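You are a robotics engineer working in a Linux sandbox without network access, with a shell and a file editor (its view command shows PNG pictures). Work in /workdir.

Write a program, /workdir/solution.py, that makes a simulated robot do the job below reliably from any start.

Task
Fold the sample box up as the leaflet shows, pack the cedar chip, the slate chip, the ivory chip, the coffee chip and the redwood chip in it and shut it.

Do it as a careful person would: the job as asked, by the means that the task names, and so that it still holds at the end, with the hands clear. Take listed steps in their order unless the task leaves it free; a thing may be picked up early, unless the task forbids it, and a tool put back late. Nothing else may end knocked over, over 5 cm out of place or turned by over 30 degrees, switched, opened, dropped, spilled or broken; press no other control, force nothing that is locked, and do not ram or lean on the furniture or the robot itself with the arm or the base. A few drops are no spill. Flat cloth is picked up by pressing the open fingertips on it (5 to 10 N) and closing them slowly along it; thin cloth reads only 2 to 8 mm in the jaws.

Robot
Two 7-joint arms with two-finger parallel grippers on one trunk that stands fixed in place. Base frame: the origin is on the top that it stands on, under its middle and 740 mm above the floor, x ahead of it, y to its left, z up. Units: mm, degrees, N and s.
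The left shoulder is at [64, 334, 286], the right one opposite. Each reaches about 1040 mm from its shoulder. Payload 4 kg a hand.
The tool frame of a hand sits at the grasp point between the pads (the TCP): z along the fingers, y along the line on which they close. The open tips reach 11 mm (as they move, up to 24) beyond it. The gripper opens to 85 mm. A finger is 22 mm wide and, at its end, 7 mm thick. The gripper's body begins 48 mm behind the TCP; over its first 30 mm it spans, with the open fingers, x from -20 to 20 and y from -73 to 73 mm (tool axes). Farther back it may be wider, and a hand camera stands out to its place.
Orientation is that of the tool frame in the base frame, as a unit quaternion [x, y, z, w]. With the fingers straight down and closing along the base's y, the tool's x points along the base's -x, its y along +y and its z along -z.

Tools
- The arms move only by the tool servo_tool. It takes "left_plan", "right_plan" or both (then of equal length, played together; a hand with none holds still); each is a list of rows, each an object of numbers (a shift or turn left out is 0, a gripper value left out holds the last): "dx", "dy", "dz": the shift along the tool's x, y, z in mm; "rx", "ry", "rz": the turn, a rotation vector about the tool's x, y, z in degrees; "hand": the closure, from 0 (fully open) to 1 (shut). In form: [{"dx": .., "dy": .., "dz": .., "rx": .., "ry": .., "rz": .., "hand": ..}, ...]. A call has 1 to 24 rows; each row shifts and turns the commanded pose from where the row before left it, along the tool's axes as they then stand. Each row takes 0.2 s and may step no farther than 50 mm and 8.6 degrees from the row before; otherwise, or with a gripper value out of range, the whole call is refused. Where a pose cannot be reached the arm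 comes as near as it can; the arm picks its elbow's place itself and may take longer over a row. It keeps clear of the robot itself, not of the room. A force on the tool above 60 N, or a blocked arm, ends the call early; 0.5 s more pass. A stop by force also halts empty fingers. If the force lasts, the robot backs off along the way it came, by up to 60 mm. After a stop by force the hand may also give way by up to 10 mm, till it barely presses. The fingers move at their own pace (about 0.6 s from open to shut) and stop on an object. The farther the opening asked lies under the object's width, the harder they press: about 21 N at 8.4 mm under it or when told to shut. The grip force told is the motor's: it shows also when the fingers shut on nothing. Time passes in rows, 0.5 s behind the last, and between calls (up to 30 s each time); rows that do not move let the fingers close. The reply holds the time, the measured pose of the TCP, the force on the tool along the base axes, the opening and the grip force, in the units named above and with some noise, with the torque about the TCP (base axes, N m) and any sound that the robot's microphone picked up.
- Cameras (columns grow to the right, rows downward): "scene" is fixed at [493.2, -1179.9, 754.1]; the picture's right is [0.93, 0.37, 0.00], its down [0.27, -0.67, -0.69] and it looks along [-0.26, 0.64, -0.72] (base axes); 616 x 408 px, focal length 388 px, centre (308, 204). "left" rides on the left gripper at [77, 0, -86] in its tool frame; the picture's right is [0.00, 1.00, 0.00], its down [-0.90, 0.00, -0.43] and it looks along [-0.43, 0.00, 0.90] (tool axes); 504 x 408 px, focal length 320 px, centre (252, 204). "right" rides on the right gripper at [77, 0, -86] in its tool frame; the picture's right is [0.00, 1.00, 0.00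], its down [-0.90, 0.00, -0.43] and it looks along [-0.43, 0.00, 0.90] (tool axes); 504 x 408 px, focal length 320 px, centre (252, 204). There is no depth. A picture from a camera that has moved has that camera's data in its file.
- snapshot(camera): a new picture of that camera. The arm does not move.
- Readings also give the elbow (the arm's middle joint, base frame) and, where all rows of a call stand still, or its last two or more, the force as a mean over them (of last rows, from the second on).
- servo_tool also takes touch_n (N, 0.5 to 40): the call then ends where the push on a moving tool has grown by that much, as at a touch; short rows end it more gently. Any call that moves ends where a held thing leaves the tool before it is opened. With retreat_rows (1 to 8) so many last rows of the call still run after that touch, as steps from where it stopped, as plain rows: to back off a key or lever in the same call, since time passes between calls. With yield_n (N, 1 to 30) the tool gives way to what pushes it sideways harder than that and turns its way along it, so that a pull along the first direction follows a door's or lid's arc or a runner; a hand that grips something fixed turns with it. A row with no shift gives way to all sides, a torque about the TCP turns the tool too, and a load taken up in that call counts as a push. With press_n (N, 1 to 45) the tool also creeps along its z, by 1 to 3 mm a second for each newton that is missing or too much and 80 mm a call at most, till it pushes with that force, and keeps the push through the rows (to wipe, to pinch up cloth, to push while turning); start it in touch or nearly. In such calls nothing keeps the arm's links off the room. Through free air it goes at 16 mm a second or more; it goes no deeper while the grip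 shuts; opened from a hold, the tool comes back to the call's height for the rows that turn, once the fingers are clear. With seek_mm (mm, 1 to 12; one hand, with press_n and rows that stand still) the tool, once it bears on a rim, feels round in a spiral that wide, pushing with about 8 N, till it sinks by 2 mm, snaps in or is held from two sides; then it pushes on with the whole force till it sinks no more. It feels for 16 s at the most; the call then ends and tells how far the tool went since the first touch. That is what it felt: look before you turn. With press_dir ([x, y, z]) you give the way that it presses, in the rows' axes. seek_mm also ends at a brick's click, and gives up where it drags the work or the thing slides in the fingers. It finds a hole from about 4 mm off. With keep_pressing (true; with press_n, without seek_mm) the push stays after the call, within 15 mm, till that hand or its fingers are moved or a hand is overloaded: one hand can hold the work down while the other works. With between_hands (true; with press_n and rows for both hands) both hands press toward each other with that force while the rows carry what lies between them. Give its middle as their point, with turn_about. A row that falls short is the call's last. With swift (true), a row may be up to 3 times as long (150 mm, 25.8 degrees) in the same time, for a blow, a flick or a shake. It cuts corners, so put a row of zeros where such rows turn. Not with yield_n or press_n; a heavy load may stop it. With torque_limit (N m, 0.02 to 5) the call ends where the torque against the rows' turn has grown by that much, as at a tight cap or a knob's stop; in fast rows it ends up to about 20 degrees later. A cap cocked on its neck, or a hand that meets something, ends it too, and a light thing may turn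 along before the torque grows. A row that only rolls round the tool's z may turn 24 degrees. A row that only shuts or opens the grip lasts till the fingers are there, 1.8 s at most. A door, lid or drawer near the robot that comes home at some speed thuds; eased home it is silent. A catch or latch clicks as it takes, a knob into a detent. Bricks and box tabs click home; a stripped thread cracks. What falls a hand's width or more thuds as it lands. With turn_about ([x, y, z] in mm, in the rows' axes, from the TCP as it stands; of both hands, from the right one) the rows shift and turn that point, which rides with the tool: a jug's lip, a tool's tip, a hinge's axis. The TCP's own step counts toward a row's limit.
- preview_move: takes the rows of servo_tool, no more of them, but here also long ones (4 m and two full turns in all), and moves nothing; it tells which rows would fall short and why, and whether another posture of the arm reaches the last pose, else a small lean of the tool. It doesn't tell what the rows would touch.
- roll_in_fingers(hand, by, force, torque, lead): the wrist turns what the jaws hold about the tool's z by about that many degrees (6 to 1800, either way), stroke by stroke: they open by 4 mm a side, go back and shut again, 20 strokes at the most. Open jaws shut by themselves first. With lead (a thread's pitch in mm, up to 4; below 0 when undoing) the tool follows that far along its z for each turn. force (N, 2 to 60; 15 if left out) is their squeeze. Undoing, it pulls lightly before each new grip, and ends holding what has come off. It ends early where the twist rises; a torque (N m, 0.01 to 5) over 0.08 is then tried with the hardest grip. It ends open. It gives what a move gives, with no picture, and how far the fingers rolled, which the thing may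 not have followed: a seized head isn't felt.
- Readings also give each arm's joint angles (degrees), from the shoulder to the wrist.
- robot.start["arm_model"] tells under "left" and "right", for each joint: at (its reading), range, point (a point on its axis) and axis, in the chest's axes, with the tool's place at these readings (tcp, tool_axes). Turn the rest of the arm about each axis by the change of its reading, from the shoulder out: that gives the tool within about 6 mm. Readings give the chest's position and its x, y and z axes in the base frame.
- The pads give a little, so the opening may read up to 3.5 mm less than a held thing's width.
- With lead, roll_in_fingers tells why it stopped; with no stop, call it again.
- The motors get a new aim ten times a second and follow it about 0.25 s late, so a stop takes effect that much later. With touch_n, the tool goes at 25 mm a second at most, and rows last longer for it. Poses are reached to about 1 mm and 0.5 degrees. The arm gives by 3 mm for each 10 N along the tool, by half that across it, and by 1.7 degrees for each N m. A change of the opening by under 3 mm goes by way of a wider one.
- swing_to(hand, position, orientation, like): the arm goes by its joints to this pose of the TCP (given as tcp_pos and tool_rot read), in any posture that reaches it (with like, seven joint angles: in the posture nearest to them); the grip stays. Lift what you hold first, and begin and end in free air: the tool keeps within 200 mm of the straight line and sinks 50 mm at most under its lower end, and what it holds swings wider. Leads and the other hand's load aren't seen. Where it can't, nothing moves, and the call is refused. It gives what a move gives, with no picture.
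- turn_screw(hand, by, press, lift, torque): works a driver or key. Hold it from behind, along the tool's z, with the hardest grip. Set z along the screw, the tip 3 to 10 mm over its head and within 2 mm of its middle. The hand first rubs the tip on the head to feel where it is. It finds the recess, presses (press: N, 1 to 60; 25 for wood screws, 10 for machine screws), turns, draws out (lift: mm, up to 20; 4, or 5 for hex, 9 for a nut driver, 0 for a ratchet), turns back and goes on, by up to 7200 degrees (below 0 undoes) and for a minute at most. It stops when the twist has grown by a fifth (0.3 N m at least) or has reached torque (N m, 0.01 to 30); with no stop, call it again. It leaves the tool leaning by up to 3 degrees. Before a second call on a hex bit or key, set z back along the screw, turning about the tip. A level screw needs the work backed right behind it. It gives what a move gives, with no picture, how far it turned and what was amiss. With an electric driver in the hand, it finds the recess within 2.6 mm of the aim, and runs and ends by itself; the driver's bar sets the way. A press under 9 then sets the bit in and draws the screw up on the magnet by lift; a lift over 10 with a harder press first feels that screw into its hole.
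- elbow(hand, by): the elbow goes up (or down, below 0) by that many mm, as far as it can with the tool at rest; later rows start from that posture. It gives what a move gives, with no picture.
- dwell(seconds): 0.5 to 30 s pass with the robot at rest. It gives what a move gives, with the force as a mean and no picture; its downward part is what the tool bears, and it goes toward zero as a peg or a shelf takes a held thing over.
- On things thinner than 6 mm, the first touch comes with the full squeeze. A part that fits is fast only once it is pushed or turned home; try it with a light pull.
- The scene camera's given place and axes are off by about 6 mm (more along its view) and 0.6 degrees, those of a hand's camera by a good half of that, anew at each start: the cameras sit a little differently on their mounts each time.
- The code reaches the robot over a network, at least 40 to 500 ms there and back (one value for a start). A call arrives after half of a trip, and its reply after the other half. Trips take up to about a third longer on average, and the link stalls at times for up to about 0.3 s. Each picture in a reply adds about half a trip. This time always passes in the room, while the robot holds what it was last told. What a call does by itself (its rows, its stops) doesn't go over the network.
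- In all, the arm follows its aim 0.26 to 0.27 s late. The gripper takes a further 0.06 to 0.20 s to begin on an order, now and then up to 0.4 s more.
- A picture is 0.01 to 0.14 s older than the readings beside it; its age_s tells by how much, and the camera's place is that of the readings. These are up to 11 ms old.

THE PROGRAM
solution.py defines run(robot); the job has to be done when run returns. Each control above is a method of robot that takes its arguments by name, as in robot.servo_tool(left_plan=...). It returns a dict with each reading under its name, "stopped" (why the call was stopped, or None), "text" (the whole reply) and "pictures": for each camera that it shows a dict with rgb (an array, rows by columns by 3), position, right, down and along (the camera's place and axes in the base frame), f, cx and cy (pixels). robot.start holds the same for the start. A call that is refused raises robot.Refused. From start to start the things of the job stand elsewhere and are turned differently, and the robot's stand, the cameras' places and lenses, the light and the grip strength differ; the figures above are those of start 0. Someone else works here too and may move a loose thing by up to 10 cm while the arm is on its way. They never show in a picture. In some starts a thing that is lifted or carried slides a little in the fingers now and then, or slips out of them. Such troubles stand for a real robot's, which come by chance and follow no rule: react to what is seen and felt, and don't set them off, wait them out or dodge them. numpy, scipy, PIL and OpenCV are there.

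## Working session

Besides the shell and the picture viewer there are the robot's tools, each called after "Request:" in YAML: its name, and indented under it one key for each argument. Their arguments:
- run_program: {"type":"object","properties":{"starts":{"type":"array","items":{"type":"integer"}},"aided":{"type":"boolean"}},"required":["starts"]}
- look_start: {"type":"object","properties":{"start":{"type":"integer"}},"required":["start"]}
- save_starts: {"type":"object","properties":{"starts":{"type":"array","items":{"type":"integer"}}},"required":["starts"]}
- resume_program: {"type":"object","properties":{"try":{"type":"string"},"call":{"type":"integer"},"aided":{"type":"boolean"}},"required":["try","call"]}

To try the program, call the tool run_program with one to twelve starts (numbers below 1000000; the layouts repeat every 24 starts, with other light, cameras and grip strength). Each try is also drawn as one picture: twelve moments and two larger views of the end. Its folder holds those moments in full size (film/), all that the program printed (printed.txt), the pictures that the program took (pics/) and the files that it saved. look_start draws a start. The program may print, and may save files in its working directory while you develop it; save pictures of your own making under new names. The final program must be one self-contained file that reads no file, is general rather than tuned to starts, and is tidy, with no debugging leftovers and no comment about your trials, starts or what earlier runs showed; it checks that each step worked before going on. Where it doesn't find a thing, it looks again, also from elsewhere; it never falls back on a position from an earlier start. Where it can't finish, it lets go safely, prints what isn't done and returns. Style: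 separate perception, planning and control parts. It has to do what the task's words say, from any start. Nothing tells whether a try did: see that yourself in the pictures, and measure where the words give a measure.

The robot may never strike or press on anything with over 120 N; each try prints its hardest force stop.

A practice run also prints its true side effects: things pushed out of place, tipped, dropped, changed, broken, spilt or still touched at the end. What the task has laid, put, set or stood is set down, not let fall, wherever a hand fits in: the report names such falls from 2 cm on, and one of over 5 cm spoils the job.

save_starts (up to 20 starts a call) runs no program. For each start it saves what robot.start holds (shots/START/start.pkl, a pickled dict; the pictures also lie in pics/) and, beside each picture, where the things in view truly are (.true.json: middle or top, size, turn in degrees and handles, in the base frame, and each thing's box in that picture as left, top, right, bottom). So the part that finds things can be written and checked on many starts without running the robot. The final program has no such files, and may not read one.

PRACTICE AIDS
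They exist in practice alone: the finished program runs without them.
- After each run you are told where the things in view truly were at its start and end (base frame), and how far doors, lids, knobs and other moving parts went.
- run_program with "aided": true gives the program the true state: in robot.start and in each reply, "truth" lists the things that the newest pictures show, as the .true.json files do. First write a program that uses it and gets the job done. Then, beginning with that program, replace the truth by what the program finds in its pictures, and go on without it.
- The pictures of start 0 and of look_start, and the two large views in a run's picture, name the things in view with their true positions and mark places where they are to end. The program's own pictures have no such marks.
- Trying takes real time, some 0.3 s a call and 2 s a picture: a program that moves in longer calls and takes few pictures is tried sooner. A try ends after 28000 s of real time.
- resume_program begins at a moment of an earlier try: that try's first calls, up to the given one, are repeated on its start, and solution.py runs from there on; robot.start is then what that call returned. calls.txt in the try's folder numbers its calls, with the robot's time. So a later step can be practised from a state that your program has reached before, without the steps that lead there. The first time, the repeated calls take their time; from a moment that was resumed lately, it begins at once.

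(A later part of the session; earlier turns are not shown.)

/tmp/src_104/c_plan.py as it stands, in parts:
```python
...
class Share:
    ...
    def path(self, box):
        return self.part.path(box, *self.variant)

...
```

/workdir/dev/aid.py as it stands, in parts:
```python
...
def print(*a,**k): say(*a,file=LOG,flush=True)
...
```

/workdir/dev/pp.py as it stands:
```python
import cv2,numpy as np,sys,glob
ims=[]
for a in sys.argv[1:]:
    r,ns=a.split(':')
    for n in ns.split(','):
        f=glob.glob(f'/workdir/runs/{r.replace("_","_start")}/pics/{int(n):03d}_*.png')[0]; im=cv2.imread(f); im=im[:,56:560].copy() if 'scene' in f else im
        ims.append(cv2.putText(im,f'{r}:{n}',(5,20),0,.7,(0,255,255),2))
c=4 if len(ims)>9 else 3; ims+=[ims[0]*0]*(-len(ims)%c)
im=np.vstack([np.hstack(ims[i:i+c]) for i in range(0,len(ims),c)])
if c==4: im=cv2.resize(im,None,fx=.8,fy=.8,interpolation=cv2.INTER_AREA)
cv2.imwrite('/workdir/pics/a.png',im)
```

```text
truly, at the start (base frame, mm): sample box middle [198.0, -501.0, 2.0], turned -177.0 degrees; cedar chip middle [219.0, -113.0, 10.0], turned 79.0 degrees; sample box inside top [198.0, -503.0, 3.0], turned -177.0 degrees; slate chip middle [337.0, -223.0, 10.0], turned 142.0 degrees; ivory chip middle [236.0, -247.0, 10.0], turned 103.0 degrees; coffee chip middle [70.0, -91.0, 10.0], turned 115.0 degrees; redwood chip middle [34.0, -206.0, 10.0], turned -101.0 degrees; sample box left back ear middle [339.0, -604.0, 2.0], turned to 0.0 degrees (shut 90.0, open 0.0); sample box left side middle [333.0, -494.0, 2.0], turned to 0.0 degrees (shut 90.0, open 0.0); sample box left lid wing middle [335.0, -714.0, 2.0], turned to 0.0 degrees (shut 90.0, open 0.0); sample box left front ear middle [327.0, -382.0, 2.0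], turned to -0.0 degrees (shut 90.0, open 0.0); sample box back wall middle [204.0, -612.0, 2.0], turned to -0.0 degrees (shut 90.0, open 0.0); sample box lid middle [209.0, -717.0, 2.0], turned to 0.0 degrees (shut 90.0, open 0.0); sample box front wall middle [192.0, -391.0, 2.0], turned to -0.0 degrees (shut 90.0, open 0.0); sample box wall top middle [190.0, -363.0, 2.0], turned to -0.0 degrees (shut 90.0, open 0.0); sample box lid flap middle [215.0, -818.0, 2.0], turned to 0.0 degrees (shut 90.0, open 0.0)
truly, at the end (base frame, mm): sample box inside top [268.0, -170.0, 3.0], turned -57.0 degrees; sample box lid middle [271.0, -169.0, 48.0], turned to 90.3 degrees (shut 90.0, open 0.0); sample box wall top middle [197.0, -216.0, 50.0], turned to 81.6 degrees (shut 90.0, open 0.0); sample box lid flap middle [204.0, -211.0, 28.0], turned to 95.4 degrees (shut 90.0, open 0.0); sample box inner wall middle [200.0, -214.0, 27.0], turned to 97.4 degrees (shut 90.0, open 0.0); sample box front wall middle [194.0, -218.0, 26.0], turned to 89.5 degrees (shut 90.0, open 0.0); sample box left lid wing middle [210.0, -79.0, 30.0], turned to 87.8 degrees (shut 90.0, open 0.0); sample box back wall middle [340.0, -124.0, 26.0], turned to 90.5 degrees (shut 90.0, open 0.0); sample box right lid wing middle [327.0, -261.0, 30.0], turned to 87.8 degrees (shut 90.0, open 0.0); sample box left side middle [207.0, -77.0, 26.0], turned to 89.6 degrees (shut 90.0, open 0.0); sample box right side middle [327.0, -265.0, 26.0], turned to 89.8 degrees (shut 90.0, open 0.0); green t-shirt middle [192.0, 104.0, 41.0], its own corners (two of the hem, then the upper outer ends) [[328.0, 60.0, 2.0], [192.0, 86.0, 1.0], [278.0, 181.0, 3.0], [262.0, 25.0, 1.0]], the middle of its top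 edge [52.0, 113.0, 9.0], 13% lying open; north letter tile middle [207.0, -1100.0, 10.0], turned 102.0 degrees; west letter tile middle [117.0, -1100.0, 10.0], turned -100.0 degrees
truly, parts that move: sample box left back ear turns from 90 (shut) to 0 (open) degrees: 0 at the start, -45.5 to 144 on the way, 90 at the end; sample box left side turns from 90 (shut) to 0 (open) degrees: 0 at the start, 0 to 151 on the way, 89.6 at the end; sample box left lid wing turns from 90 (shut) to 0 (open) degrees: 0 at the start, 0 to 104 on the way, 87.8 at the end; sample box left front ear turns from 90 (shut) to 0 (open) degrees: -0 at the start, -45.6 to 143 on the way, 89.6 at the end; sample box back wall turns from 90 (shut) to 0 (open) degrees: -0 at the start, -2.3 to 90.5 on the way, 90.5 at the end; sample box lid turns from 90 (shut) to 0 (open) degrees: 0 at the start, -1.4 to 90.3 on the way, 90.3 at the end; sample box front wall turns from 90 (shut) to 0 (open) degrees: -0 at the start, -0 to 90.5 on the way, 89.5 at the end; sample box wall top turns from 90 (shut) to 0 (open) degrees: -0 at the start, -0 to 97.7 on the way, 81.6 at the end
Trying the right side again: the finger slipped off the edge
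Trying a chip again: the chip is not to be seen where it was
Trying a chip again: the chip is not to be seen where it was

start 1041: the program ran to its end; ended at 1626 s after 689 calls; force stops 0; side effects: none; picture: runs/104_start1041/film.png
truly, at the start (base frame, mm): sample box middle [271.0, -547.0, 2.0], turned 163.0 degrees; cedar chip middle [398.0, -181.0, 10.0], turned -129.0 degrees; sample box inside top [271.0, -548.0, 3.0], turned 163.0 degrees; slate chip middle [97.0, -204.0, 10.0], turned -25.0 degrees; ivory chip middle [371.0, -291.0, 10.0], turned 32.0 degrees; coffee chip middle [284.0, -180.0, 10.0], turned -166.0 degrees; redwood chip middle [192.0, -137.0, 10.0], turned -117.0 degrees; green t-shirt middle [242.0, 54.0, 41.0], its own corners (two of the hem, then the upper outer ends) [[378.0, 10.0, 2.0], [242.0, 36.0, 1.0], [328.0, 131.0, 3.0], [312.0, -25.0, 1.0]], the middle of its top edge [102.0, 63.0, 9.0], 13% lying open; sample box front wall middle [303.0, -441.0, 2.0], turned to -0.0 degrees (shut 90.0, open 0.0); sample box left side middle [401.0, -586.0, 2.0], turned to 0.0 degrees (shut 90.0, open 0.0); sample box wall top middle [311.0, -414.0, 2.0], turned to -0.0 degrees (shut 90.0, open 0.0); sample box left front ear middle [433.0, -478.0, 2.0], turned to -0.0 degrees (shut 90.0, open 0.0); sample box inner wall middle [319.0, -389.0, 2.0], turned to -0.0 degrees (shut 90.0, open 0.0); sample box back wall middle [239.0, -653.0, 2.0], turned to -0.0 degrees (shut 90.0, open 0.0); sample box left back ear middle [369.0, -691.0, 2.0], turned to 0.0 degrees (shut 90.0, open 0.0); sample box right side middle [141.0, -508.0, 2.0], turned to 0.0 degrees (shut 90.0, open 0.0)
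truly, at the end (base frame, mm): sample box middle [316.0, -500.0, 2.0], turned -57.0 degrees; sample box inside top [317.0, -499.0, 3.0], turned -57.0 degrees; coffee chip middle [273.0, -467.0, 32.0], turned 123.0 degrees; sample box lid middle [320.0, -497.0, 48.0], turned to 90.4 degrees (shut 90.0, open 0.0); sample box wall top middle [246.0, -545.0, 50.0], turned to 81.2 degrees (shut 90.0, open 0.0); sample box lid flap middle [254.0, -540.0, 27.0], turned to 96.3 degrees (shut 90.0, open 0.0); sample box inner wall middle [249.0, -543.0, 27.0], turned to 97.9 degrees (shut 90.0, open 0.0); sample box front wall middle [243.0, -547.0, 26.0], turned to 89.5 degrees (shut 90.0, open 0.0); sample box left lid wing middle [258.0, -409.0, 30.0], turned to 87.8 degrees (shut 90.0, open 0.0); sample box back wall middle [388.0, -452.0, 26.0], turned to 90.5 degrees (shut 90.0, open 0.0); sample box right lid wing middle [376.0, -589.0, 30.0], turned to 87.8 degrees (shut 90.0, open 0.0); sample box left side middle [255.0, -406.0, 26.0], turned to 89.9 degrees (shut 90.0, open 0.0); sample box right side middle [377.0, -593.0, 26.0], turned to 89.7 degrees (shut 90.0, open 0.0); green t-shirt middle [242.0, 54.0, 41.0], its own corners (two of the hem, then the upper outer ends) [[378.0, 10.0, 2.0], [242.0, 36.0, 1.0], [328.0, 131.0, 3.0], [312.0, -25.0, 1.0]], the middle of its top edge [102.0, 63.0, 9.0], 13% lying open; leaflet middle [-64.0, -650.0, 133.0], turned 92.0 degrees
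truly, parts that move: sample box front wall turns from 90 (shut) to 0 (open) degrees: -0 at the start, -0 to 89.8 on the way, 89.5 at the end; sample box left side turns from 90 (shut) to 0 (open) degrees: 0 at the start, 0 to 149 on the way, 89.9 at the end; sample box wall top turns from 90 (shut) to 0 (open) degrees: -0 at the start, -0 to 97.8 on the way, 81.2 at the end; sample box left front ear turns from 90 (shut) to 0 (open) degrees: -0 at the start, -37.6 to 144.2 on the way, 89.6 at the end; sample box inner wall turns from 90 (shut) to 0 (open) degrees: -0 at the start, -0 to 107.8 on the way, 97.9 at the end; sample box back wall turns from 90 (shut) to 0 (open) degrees: -0 at the start, -2.6 to 90.5 on the way, 90.5 at the end; sample box left back ear turns from 90 (shut) to 0 (open) degrees: 0 at the start, -37.6 to 146.9 on the way, 86.9 at the end; sample box right side turns from 90 (shut) to 0 (open) degrees: 0 at the start, 0 to 150.2 on the way, 89.7 at the end
Trying a chip again: the chip is not to be seen where it was

start 1042: the program ran to its end; ended at 1862 s after 700 calls; force stops 0; side effects: none; picture: runs/104_start1042/film.png
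truly, at the start (base frame, mm): sample box middle [207.0, -497.0, 2.0], turned -169.0 degrees; cedar chip middle [214.0, -222.0, 10.0], turned 60.0 degrees; sample box inside top [207.0, -499.0, 3.0], turned -169.0 degrees; slate chip middle [334.0, -216.0, 10.0], turned -110.0 degrees; ivory chip middle [301.0, -39.0, 10.0], turned -85.0 degrees; coffee chip middle [103.0, -129.0, 10.0], turned -49.0 degrees; redwood chip middle [3.0, -196.0, 10.0], turned 129.0 degrees; sample box left side middle [340.0, -471.0, 2.0], turned to 0.0 degrees (shut 90.0, open 0.0); sample box left back ear middle [361.0, -579.0, 2.0], turned to 0.0 degrees (shut 90.0, open 0.0); sample box left front ear middle [318.0, -360.0, 2.0], turned to -0.0 degrees (shut 90.0, open 0.0); sample box left lid wing middle [372.0, -688.0, 2.0], turned to 0.0 degrees (shut 90.0, open 0.0); sample box back wall middle [228.0, -606.0, 2.0], turned to -0.0 degrees (shut 90.0, open 0.0); green t-shirt middle [192.0, 104.0, 41.0], its own corners (two of the hem, then the upper outer ends) [[328.0, 60.0, 2.0], [192.0, 86.0, 1.0], [278.0, 181.0, 3.0], [262.0, 25.0, 1.0]], the middle of its top edge [52.0, 113.0, 9.0], 13% lying open; sample box front wall middle [186.0, -388.0, 2.0], turned to -0.0 degrees (shut 90.0, open 0.0); sample box wall top middle [180.0, -361.0, 2.0], turned to -0.0 degrees (shut 90.0, open 0.0); sample box inner wall middle [175.0, -335.0, 2.0], turned to -0.0 degrees (shut 90.0, open 0.0)
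truly, at the end (base frame, mm): sample box inside top [296.0, -272.0, 3.0], turned -88.0 degrees; sample box lid middle [298.0, -272.0, 49.0], turned to 90.1 degrees (shut 90.0, open 0.0); sample box wall top middle [210.0, -276.0, 50.0], turned to 82.1 degrees (shut 90.0, open 0.0); sample box lid flap middle [219.0, -275.0, 28.0], turned to 95.3 degrees (shut 90.0, open 0.0); sample box inner wall middle [214.0, -276.0, 27.0], turned to 97.0 degrees (shut 90.0, open 0.0); sample box front wall middle [207.0, -276.0, 26.0], turned to 89.5 degrees (shut 90.0, open 0.0); sample box left lid wing middle [291.0, -165.0, 30.0], turned to 87.8 degrees (shut 90.0, open 0.0); sample box back wall middle [380.0, -269.0, 26.0], turned to 90.5 degrees (shut 90.0, open 0.0); sample box left side middle [289.0, -161.0, 26.0], turned to 89.7 degrees (shut 90.0, open 0.0); sample box right lid wing middle [300.0, -380.0, 30.0], turned to 87.8 degrees (shut 90.0, open 0.0); sample box right side middle [299.0, -384.0, 26.0], turned to 89.9 degrees (shut 90.0, open 0.0); west letter tile middle [117.0, -1100.0, 10.0], turned -100.0 degrees; leaflet middle [-146.0, -547.0, 133.0], turned 91.0 degrees; green t-shirt middle [192.0, 104.0, 41.0], its own corners (two of the hem, then the upper outer ends) [[328.0, 60.0, 2.0], [192.0, 86.0, 1.0], [278.0, 181.0, 3.0], [262.0, 25.0, 1.0]], the middle of its top edge [52.0, 113.0, 9.0], 13% lying open
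truly, parts that move: sample box left side turns from 90 (shut) to 0 (open) degrees: 0 at the start, 0 to 148 on the way, 89.7 at the end; sample box left back ear turns from 90 (shut) to 0 (open) degrees: 0 at the start, -33.6 to 148.6 on the way, 90 at the end; sample box left front ear turns from 90 (shut) to 0 (open) degrees: -0 at the start, -33.6 to 139.2 on the way, 89.6 at the end; sample box left lid wing turns from 90 (shut) to 0 (open) degrees: 0 at the start, 0 to 104.7 on the way, 87.8 at the end; sample box back wall turns from 90 (shut) to 0 (open) degrees: -0 at the start, -2.3 to 90.5 on the way, 90.5 at the end; sample box front wall turns from 90 (shut) to 0 (open) degrees: -0 at the start, -0 to 90.2 on the way, 89.5 at the end; sample box wall top turns from 90 (shut) to 0 (open) degrees: -0 at the start, -0 to 97.8 on the way, 82.1 at the end; sample box inner wall turns from 90 (shut) to 0 (open) degrees: -0 at the start, -0 to 105.2 on the way, 97 at the end
Trying a chip again: the chip is not to be seen where it was

start 1043: the program ran to its end; ended at 1489 s after 644 calls; force stops 0; side effects: none; picture: runs/104_start1043/film.png
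truly, at the start (base frame, mm): sample box middle [159.0, -533.0, 2.0], turned 162.0 degrees; cedar chip middle [269.0, -210.0, 10.0], turned -76.0 degrees; slate chip middle [262.0, -65.0, 10.0], turned 85.0 degrees; ivory chip middle [170.0, -206.0, 10.0], turned 107.0 degrees; coffee chip middle [99.0, -120.0, 10.0], turned 122.0 degrees; redwood chip middle [67.0, -229.0, 10.0], turned 33.0 degrees; sample box left front ear middle [322.0, -467.0, 2.0], turned to -0.0 degrees (shut 90.0, open 0.0); sample box left side middle [288.0, -574.0, 2.0], turned to 0.0 degrees (shut 90.0, open 0.0); sample box wall top middle [201.0, -402.0, 2.0], turned to -0.0 degrees (shut 90.0, open 0.0); sample box inner wall middle [209.0, -376.0, 2.0], turned to -0.0 degrees (shut 90.0, open 0.0); sample box front wall middle [193.0, -428.0, 2.0], turned to -0.0 degrees (shut 90.0, open 0.0); sample box left back ear middle [255.0, -679.0, 2.0], turned to 0.0 degrees (shut 90.0, open 0.0); green t-shirt middle [192.0, 104.0, 41.0], its own corners (two of the hem, then the upper outer ends) [[328.0, 60.0, 2.0], [192.0, 86.0, 1.0], [278.0, 181.0, 3.0], [262.0, 25.0, 1.0]], the middle of its top edge [52.0, 113.0, 9.0], 13% lying open; sample box back wall middle [126.0, -639.0, 2.0], turned to -0.0 degrees (shut 90.0, open 0.0)
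truly, at the end (base frame, mm): sample box inside top [286.0, -193.0, 3.0], turned -56.0 degrees; sample box lid middle [289.0, -192.0, 48.0], turned to 90.6 degrees (shut 90.0, open 0.0); sample box wall top middle [216.0, -241.0, 50.0], turned to 80.4 degrees (shut 90.0, open 0.0); sample box lid flap middle [223.0, -236.0, 27.0], turned to 94.9 degrees (shut 90.0, open 0.0); sample box inner wall middle [219.0, -239.0, 27.0], turned to 98.7 degrees (shut 90.0, open 0.0); sample box front wall middle [213.0, -243.0, 26.0], turned to 89.5 degrees (shut 90.0, open 0.0); sample box left lid wing middle [226.0, -104.0, 29.0], turned to 87.8 degrees (shut 90.0, open 0.0); sample box back wall middle [356.0, -146.0, 26.0], turned to 90.5 degrees (shut 90.0, open 0.0); sample box right lid wing middle [347.0, -282.0, 29.0], turned to 87.8 degrees (shut 90.0, open 0.0); sample box left side middle [222.0, -102.0, 26.0], turned to 89.6 degrees (shut 90.0, open 0.0); sample box right side middle [348.0, -286.0, 26.0], turned to 89.7 degrees (shut 90.0, open 0.0); north letter tile middle [207.0, -1100.0, 10.0], turned 102.0 degrees; green t-shirt middle [192.0, 104.0, 41.0], its own corners (two of the hem, then the upper outer ends) [[328.0, 60.0, 2.0], [192.0, 86.0, 1.0], [278.0, 181.0, 3.0], [262.0, 25.0, 1.0]], the middle of its top edge [52.0, 113.0, 9.0], 13% lying open; orange compass point middle [199.0, -1180.0, 10.0], turned -87.0 degrees; cream compass point middle [74.0, -1180.0, 10.0], turned -98.0 degrees
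truly, parts that move: sample box left front ear turns from 90 (shut) to 0 (open) degrees: -0 at the start, -44.5 to 142 on the way, 89.6 at the end; sample box left side turns from 90 (shut) to 0 (open) degrees: 0 at the start, 0 to 150.6 on the way, 89.6 at the end; sample box wall top turns from 90 (shut) to 0 (open) degrees: -0 at the start, -0 to 97.7 on the way, 80.4 at the end; sample box inner wall turns from 90 (shut) to 0 (open) degrees: -0 at the start, -0 to 108.2 on the way, 98.7 at the end; sample box front wall turns from 90 (shut) to 0 (open) degrees: -0 at the start, -0 to 89.9 on the way, 89.5 at the end; sample box left back ear turns from 90 (shut) to 0 (open) degrees: 0 at the start, -44.4 to 147.9 on the way, 90 at the end; sample box back wall turns from 90 (shut) to 0 (open) degrees: -0 at the start, -2.4 to 90.5 on the way, 90.5 at the end; sample box right side turns from 90 (shut) to 0 (open) degrees: 0 at the start, 0 to 147 on the way, 89.7 at the end
Looking from elsewhere: the right hand cannot get out of the way
Looking from elsewhere: the right hand cannot get out of the way
Looking from elsewhere: the right hand cannot get out of the way
```

```bash
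cd /workdir && cat > dev/verify.py <<'E'
import cv2,numpy as np,glob,sys,json,os
run=sys.argv[1]; ims=[]; ends=[]
for d in sorted(glob.glob(f'runs/{run}_start*')):
    calls=[l.split() for l in open(d+'/calls.txt')]
    snaps=[int(c[0]) for c in calls if c[-1]=='snapshot']; dw=[int(c[0]) for c in calls if c[-1]=='dwell']
    pics=sorted(glob.glob(d+'/pics/*.png'),key=lambda f:int(os.path.basename(f).split('_')[0]))
    pics=[p for p in pics if not os.path.basename(p).startswith('000')]
    print(d,len(snaps),len(pics),dw[-3:],[os.path.basename(p) for p in pics[-3:]])
    k=len(snaps)-len(pics)
    after=[pics[i-k] for i,n in enumerate(snaps) if i>=k and n>dw[-2] and 'scene' not in pics[i-k]][0]
    last=[p for p in pics if 'scene' not in p][-1]
    for L,f in((ims,after),(ends,last)): L.append(cv2.putText(cv2.imread(f),d[-4:]+' '+os.path.basename(f)[:-4],(5,20),0,.7,(0,255,255),2))
for L,n in((ims,'a'),(ends,'b')):
    L+=[L[0]*0]*(-len(L)%4)
    cv2.imwrite(f'pics/{n}.png',cv2.resize(np.vstack([np.hstack(L[i:i+4]) for i in range(0,len(L),4)]),None,fx=.85,fy=.85,interpolation=cv2.INTER_AREA))
E
python3 dev/verify.py 104
```

```text
runs/104_start1031 177 177 [473, 609, 659] ['684_left.png', '694_left.png', '695_scene.png']
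runs/104_start1032 193 193 [526, 690, 732] ['766_left.png', '778_left.png', '779_scene.png']
runs/104_start1033 203 203 [500, 753, 800] ['829_right.png', '841_right.png', '842_scene.png']
runs/104_start1034 180 180 [500, 646, 695] ['723_left.png', '732_left.png', '733_scene.png']
runs/104_start1035 171 171 [432, 577, 627] ['653_right.png', '662_right.png', '663_scene.png']
runs/104_start1037 209 209 [524, 709, 757] ['791_left.png', '801_left.png', '802_scene.png']
runs/104_start1038 189 189 [475, 636, 683] ['710_right.png', '719_right.png', '720_scene.png']
runs/104_start1039 183 183 [519, 640, 688] ['717_left.png', '726_left.png', '727_scene.png']
runs/104_start1040 197 197 [484, 668, 719] ['744_left.png', '757_left.png', '758_scene.png']
runs/104_start1041 185 185 [485, 633, 685] ['710_right.png', '719_right.png', '720_scene.png']
runs/104_start1042 185 185 [477, 642, 696] ['723_left.png', '732_left.png', '733_scene.png']
runs/104_start1043 173 173 [449, 585, 639] ['663_left.png', '673_left.png', '674_scene.png']
```

View /workdir/pics/a.png

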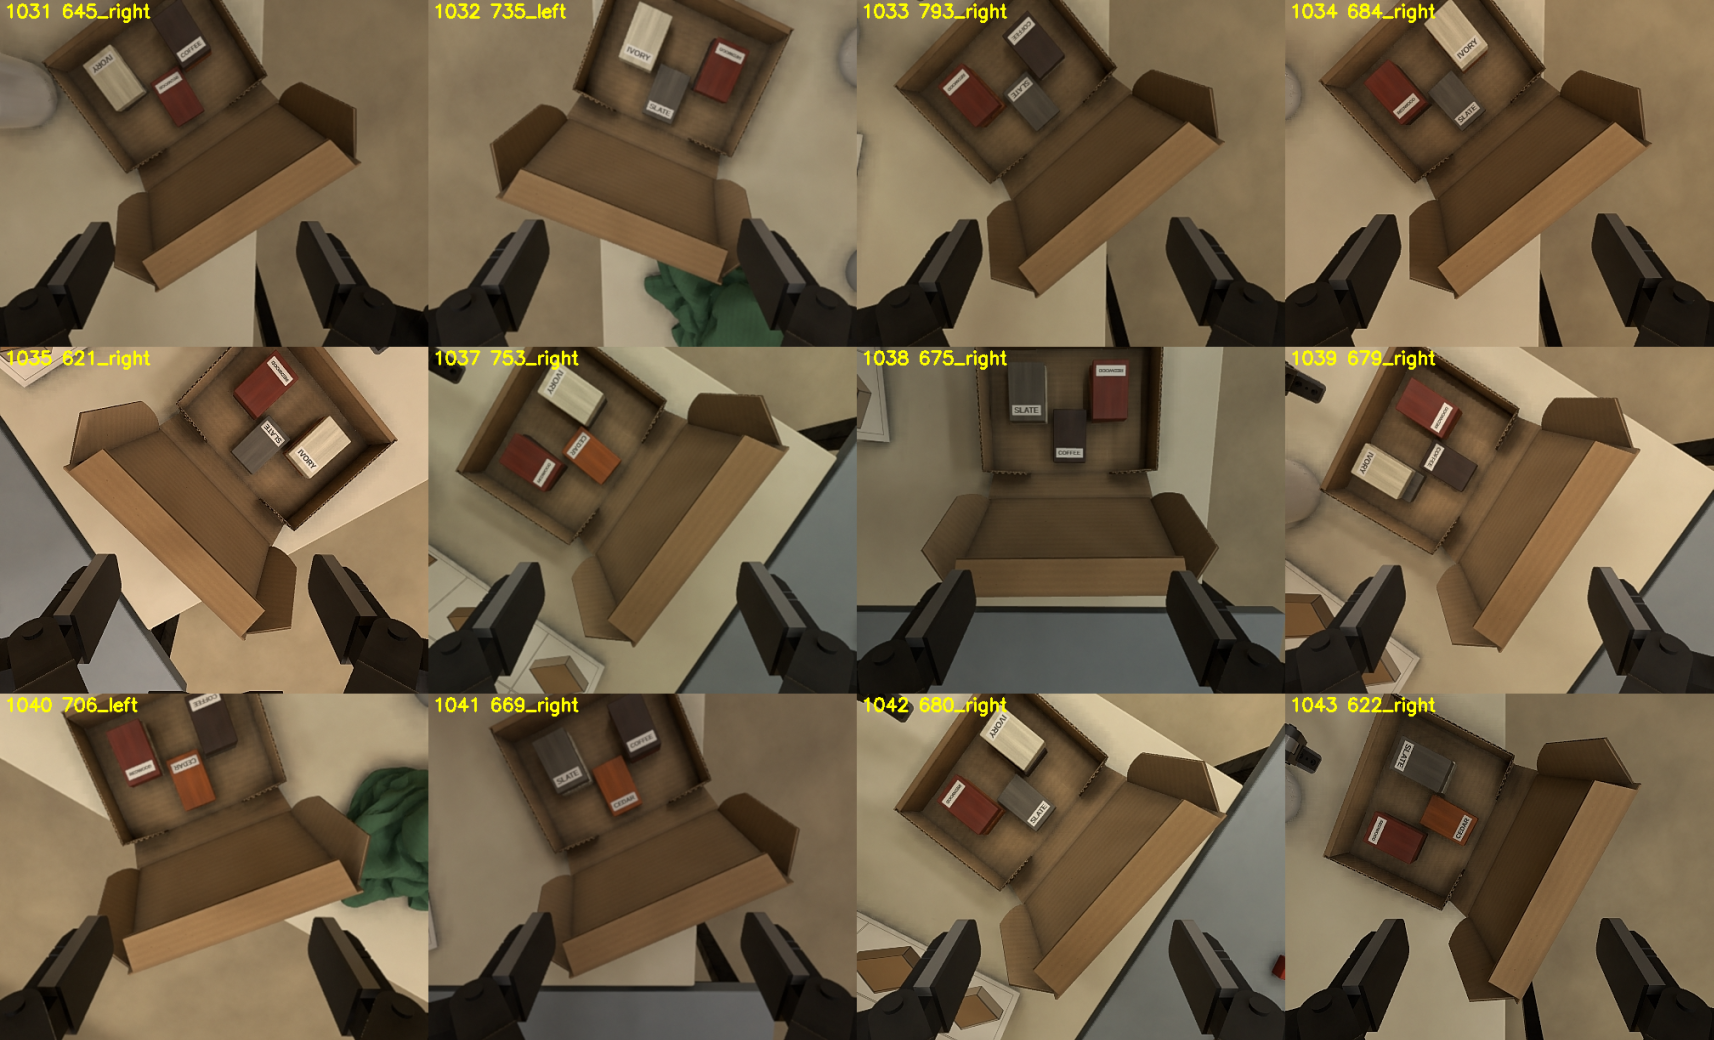

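View /workdir/pics/b.png

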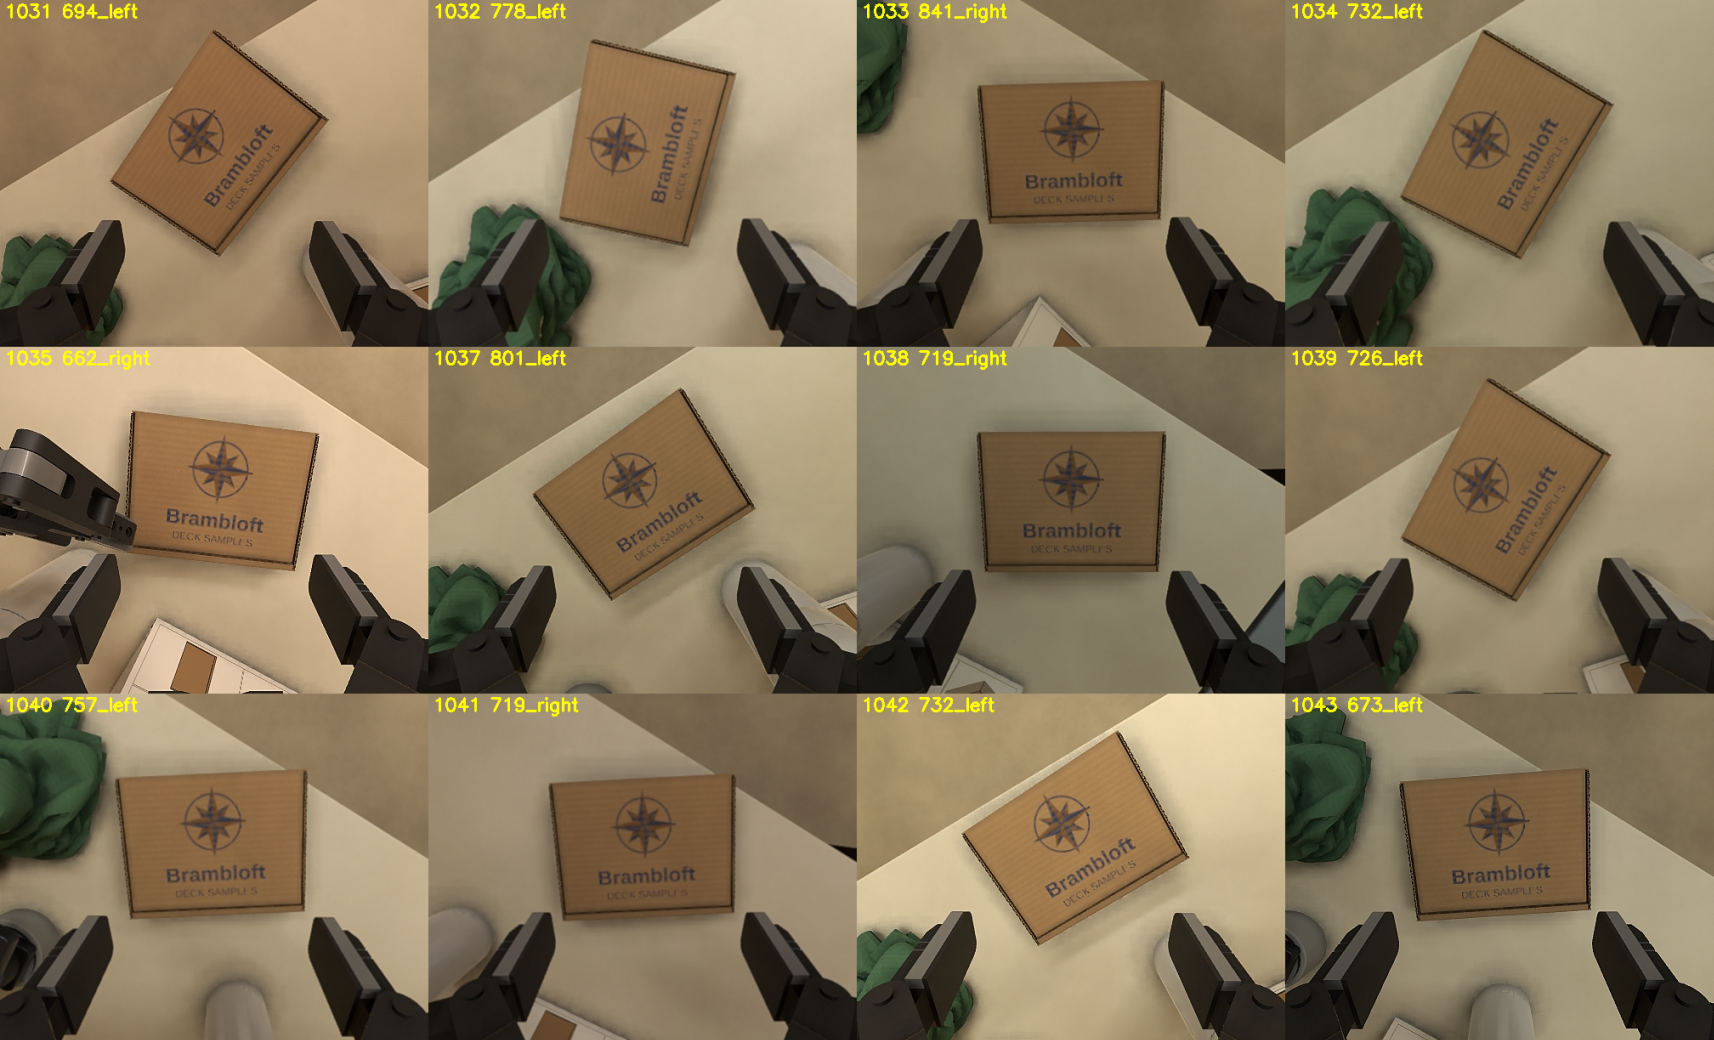

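```bash
cd /workdir && cat > dev/scenes.py <<'E'
import cv2,numpy as np,glob,sys,os
L=[]
for d in sorted(glob.glob(f'runs/{sys.argv[1]}_start*')):
    f=sorted(glob.glob(d+'/pics/*_scene.png'),key=lambda f:int(os.path.basename(f).split('_')[0]))[-1]
    L.append(cv2.putText(cv2.imread(f),d[-4:],(5,20),0,.7,(0,255,255),2))
L+=[L[0]*0]*(-len(L)%3)
cv2.imwrite('pics/b.png',cv2.resize(np.vstack([np.hstack(L[i:i+3]) for i in range(0,len(L),3)]),None,fx=.85,fy=.85,interpolation=cv2.INTER_AREA))
E
python3 dev/scenes.py 104; ls runs/104_start1037/pics | grep png | awk -F_ '$1>=555 && $1<=745' | tr '\n' ' '
```

```text
556_scene.png 557_left.png 560_scene.png 561_left.png 568_right.png 569_scene.png 579_right.png 589_scene.png 590_right.png 595_right.png 600_right.png 610_scene.png 611_right.png 616_right.png 623_right.png 633_scene.png 634_right.png 639_right.png 646_right.png 656_scene.png 657_right.png 662_right.png 665_right.png 666_scene.png 670_right.png 672_right.png 674_right.png 676_right.png 678_right.png 682_right.png 686_right.png 687_scene.png 689_right.png 690_scene.png 694_right.png 696_right.png 699_right.png 701_right.png 704_right.png 709_right.png 722_scene.png 723_right.png 728_right.png 732_scene.png 733_right.png 738_scene.png 739_right.png 744_scene.png 745_right.png 
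```

View /workdir/pics/b.png

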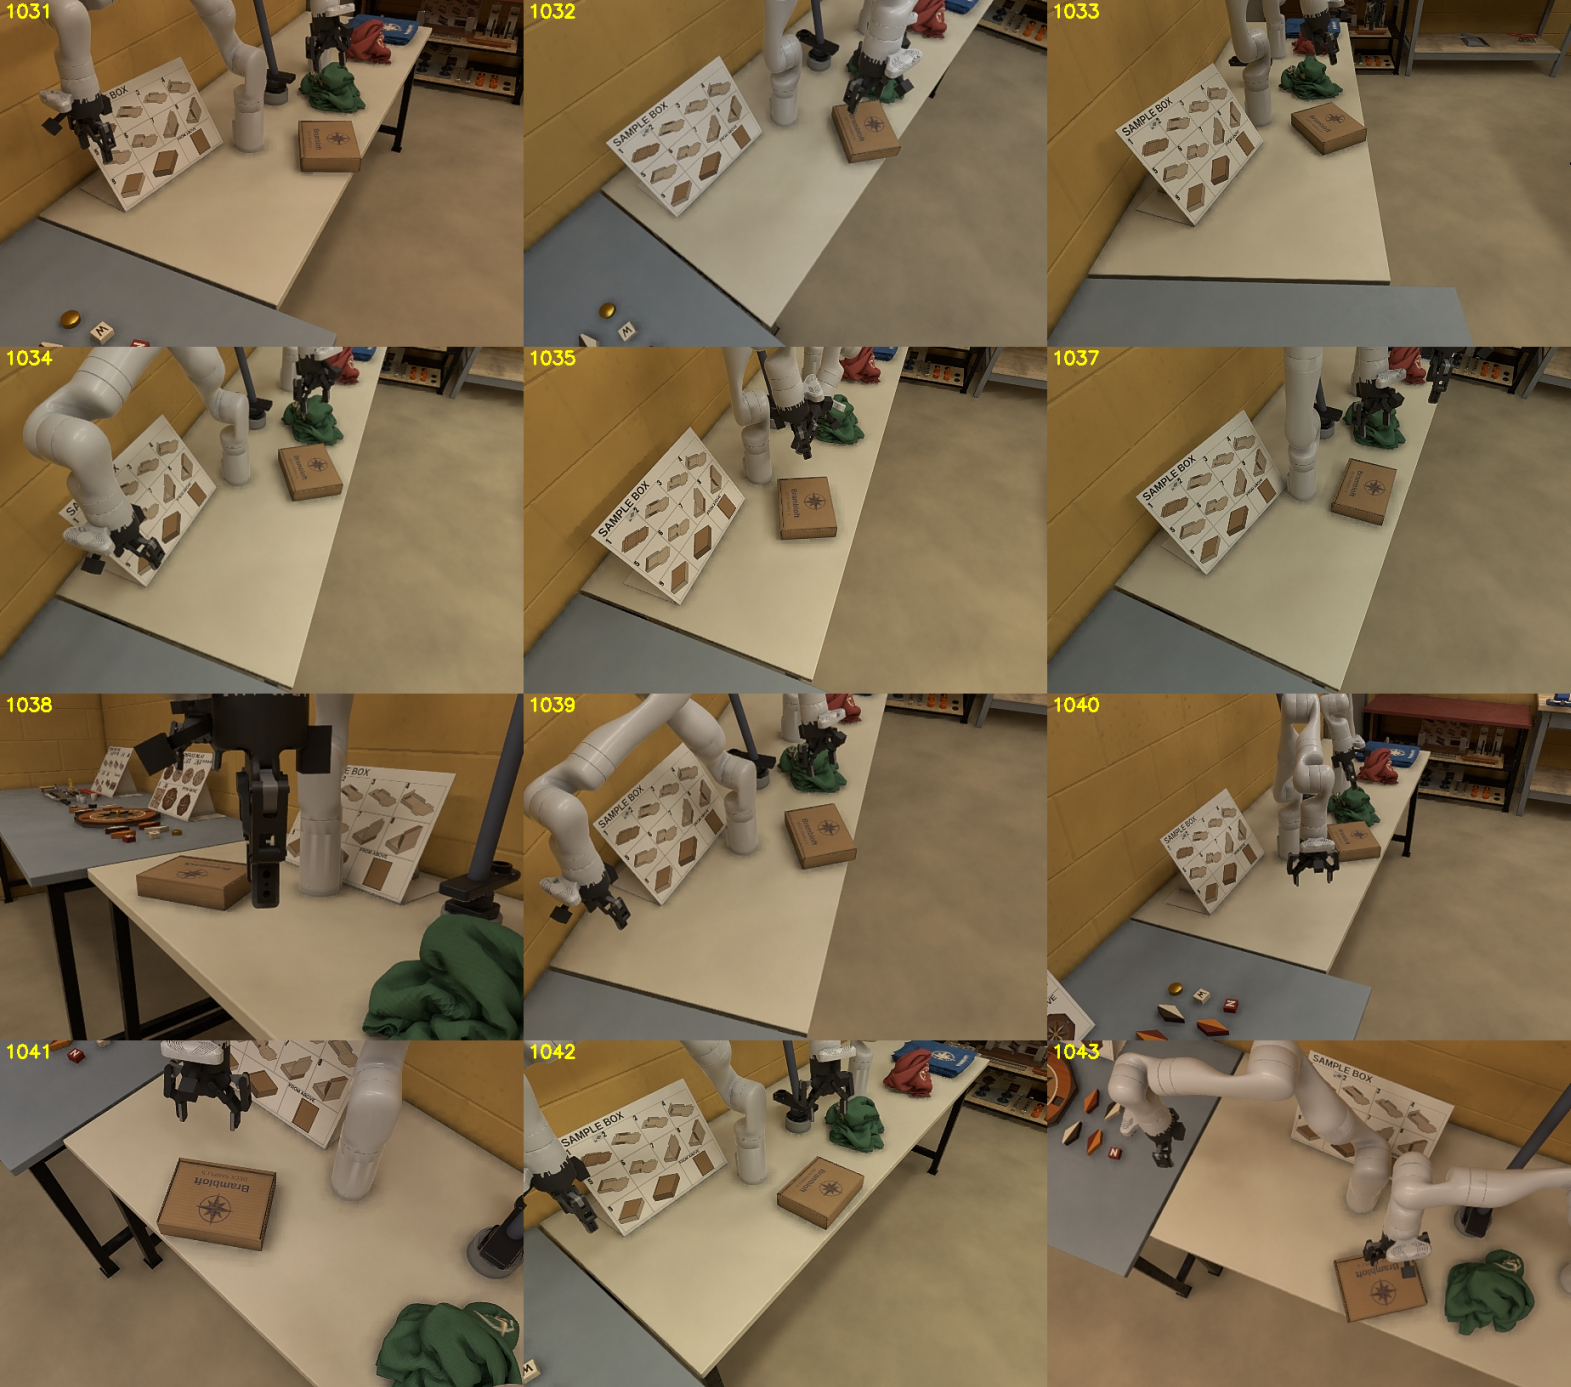

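```bash
cd /workdir && python3 dev/pp.py 104_1037:595,616,639,662,665,670,674,678,682,686,694,699,701,704,709,728; ls runs/104_start1037/pics | grep png | head -30 | tr '\n' ' '
```

```text
000_left.png 000_right.png 000_scene.png 009_left.png 013_left.png 021_left.png 030_right.png 034_right.png 037_right.png 041_right.png 055_right.png 060_right.png 068_right.png 069_scene.png 075_left.png 079_left.png 083_left.png 086_left.png 089_left.png 095_left.png 099_left.png 104_left.png 106_left.png 109_left.png 113_right.png 124_right.png 126_right.png 130_right.png 132_right.png 135_right.png 
```

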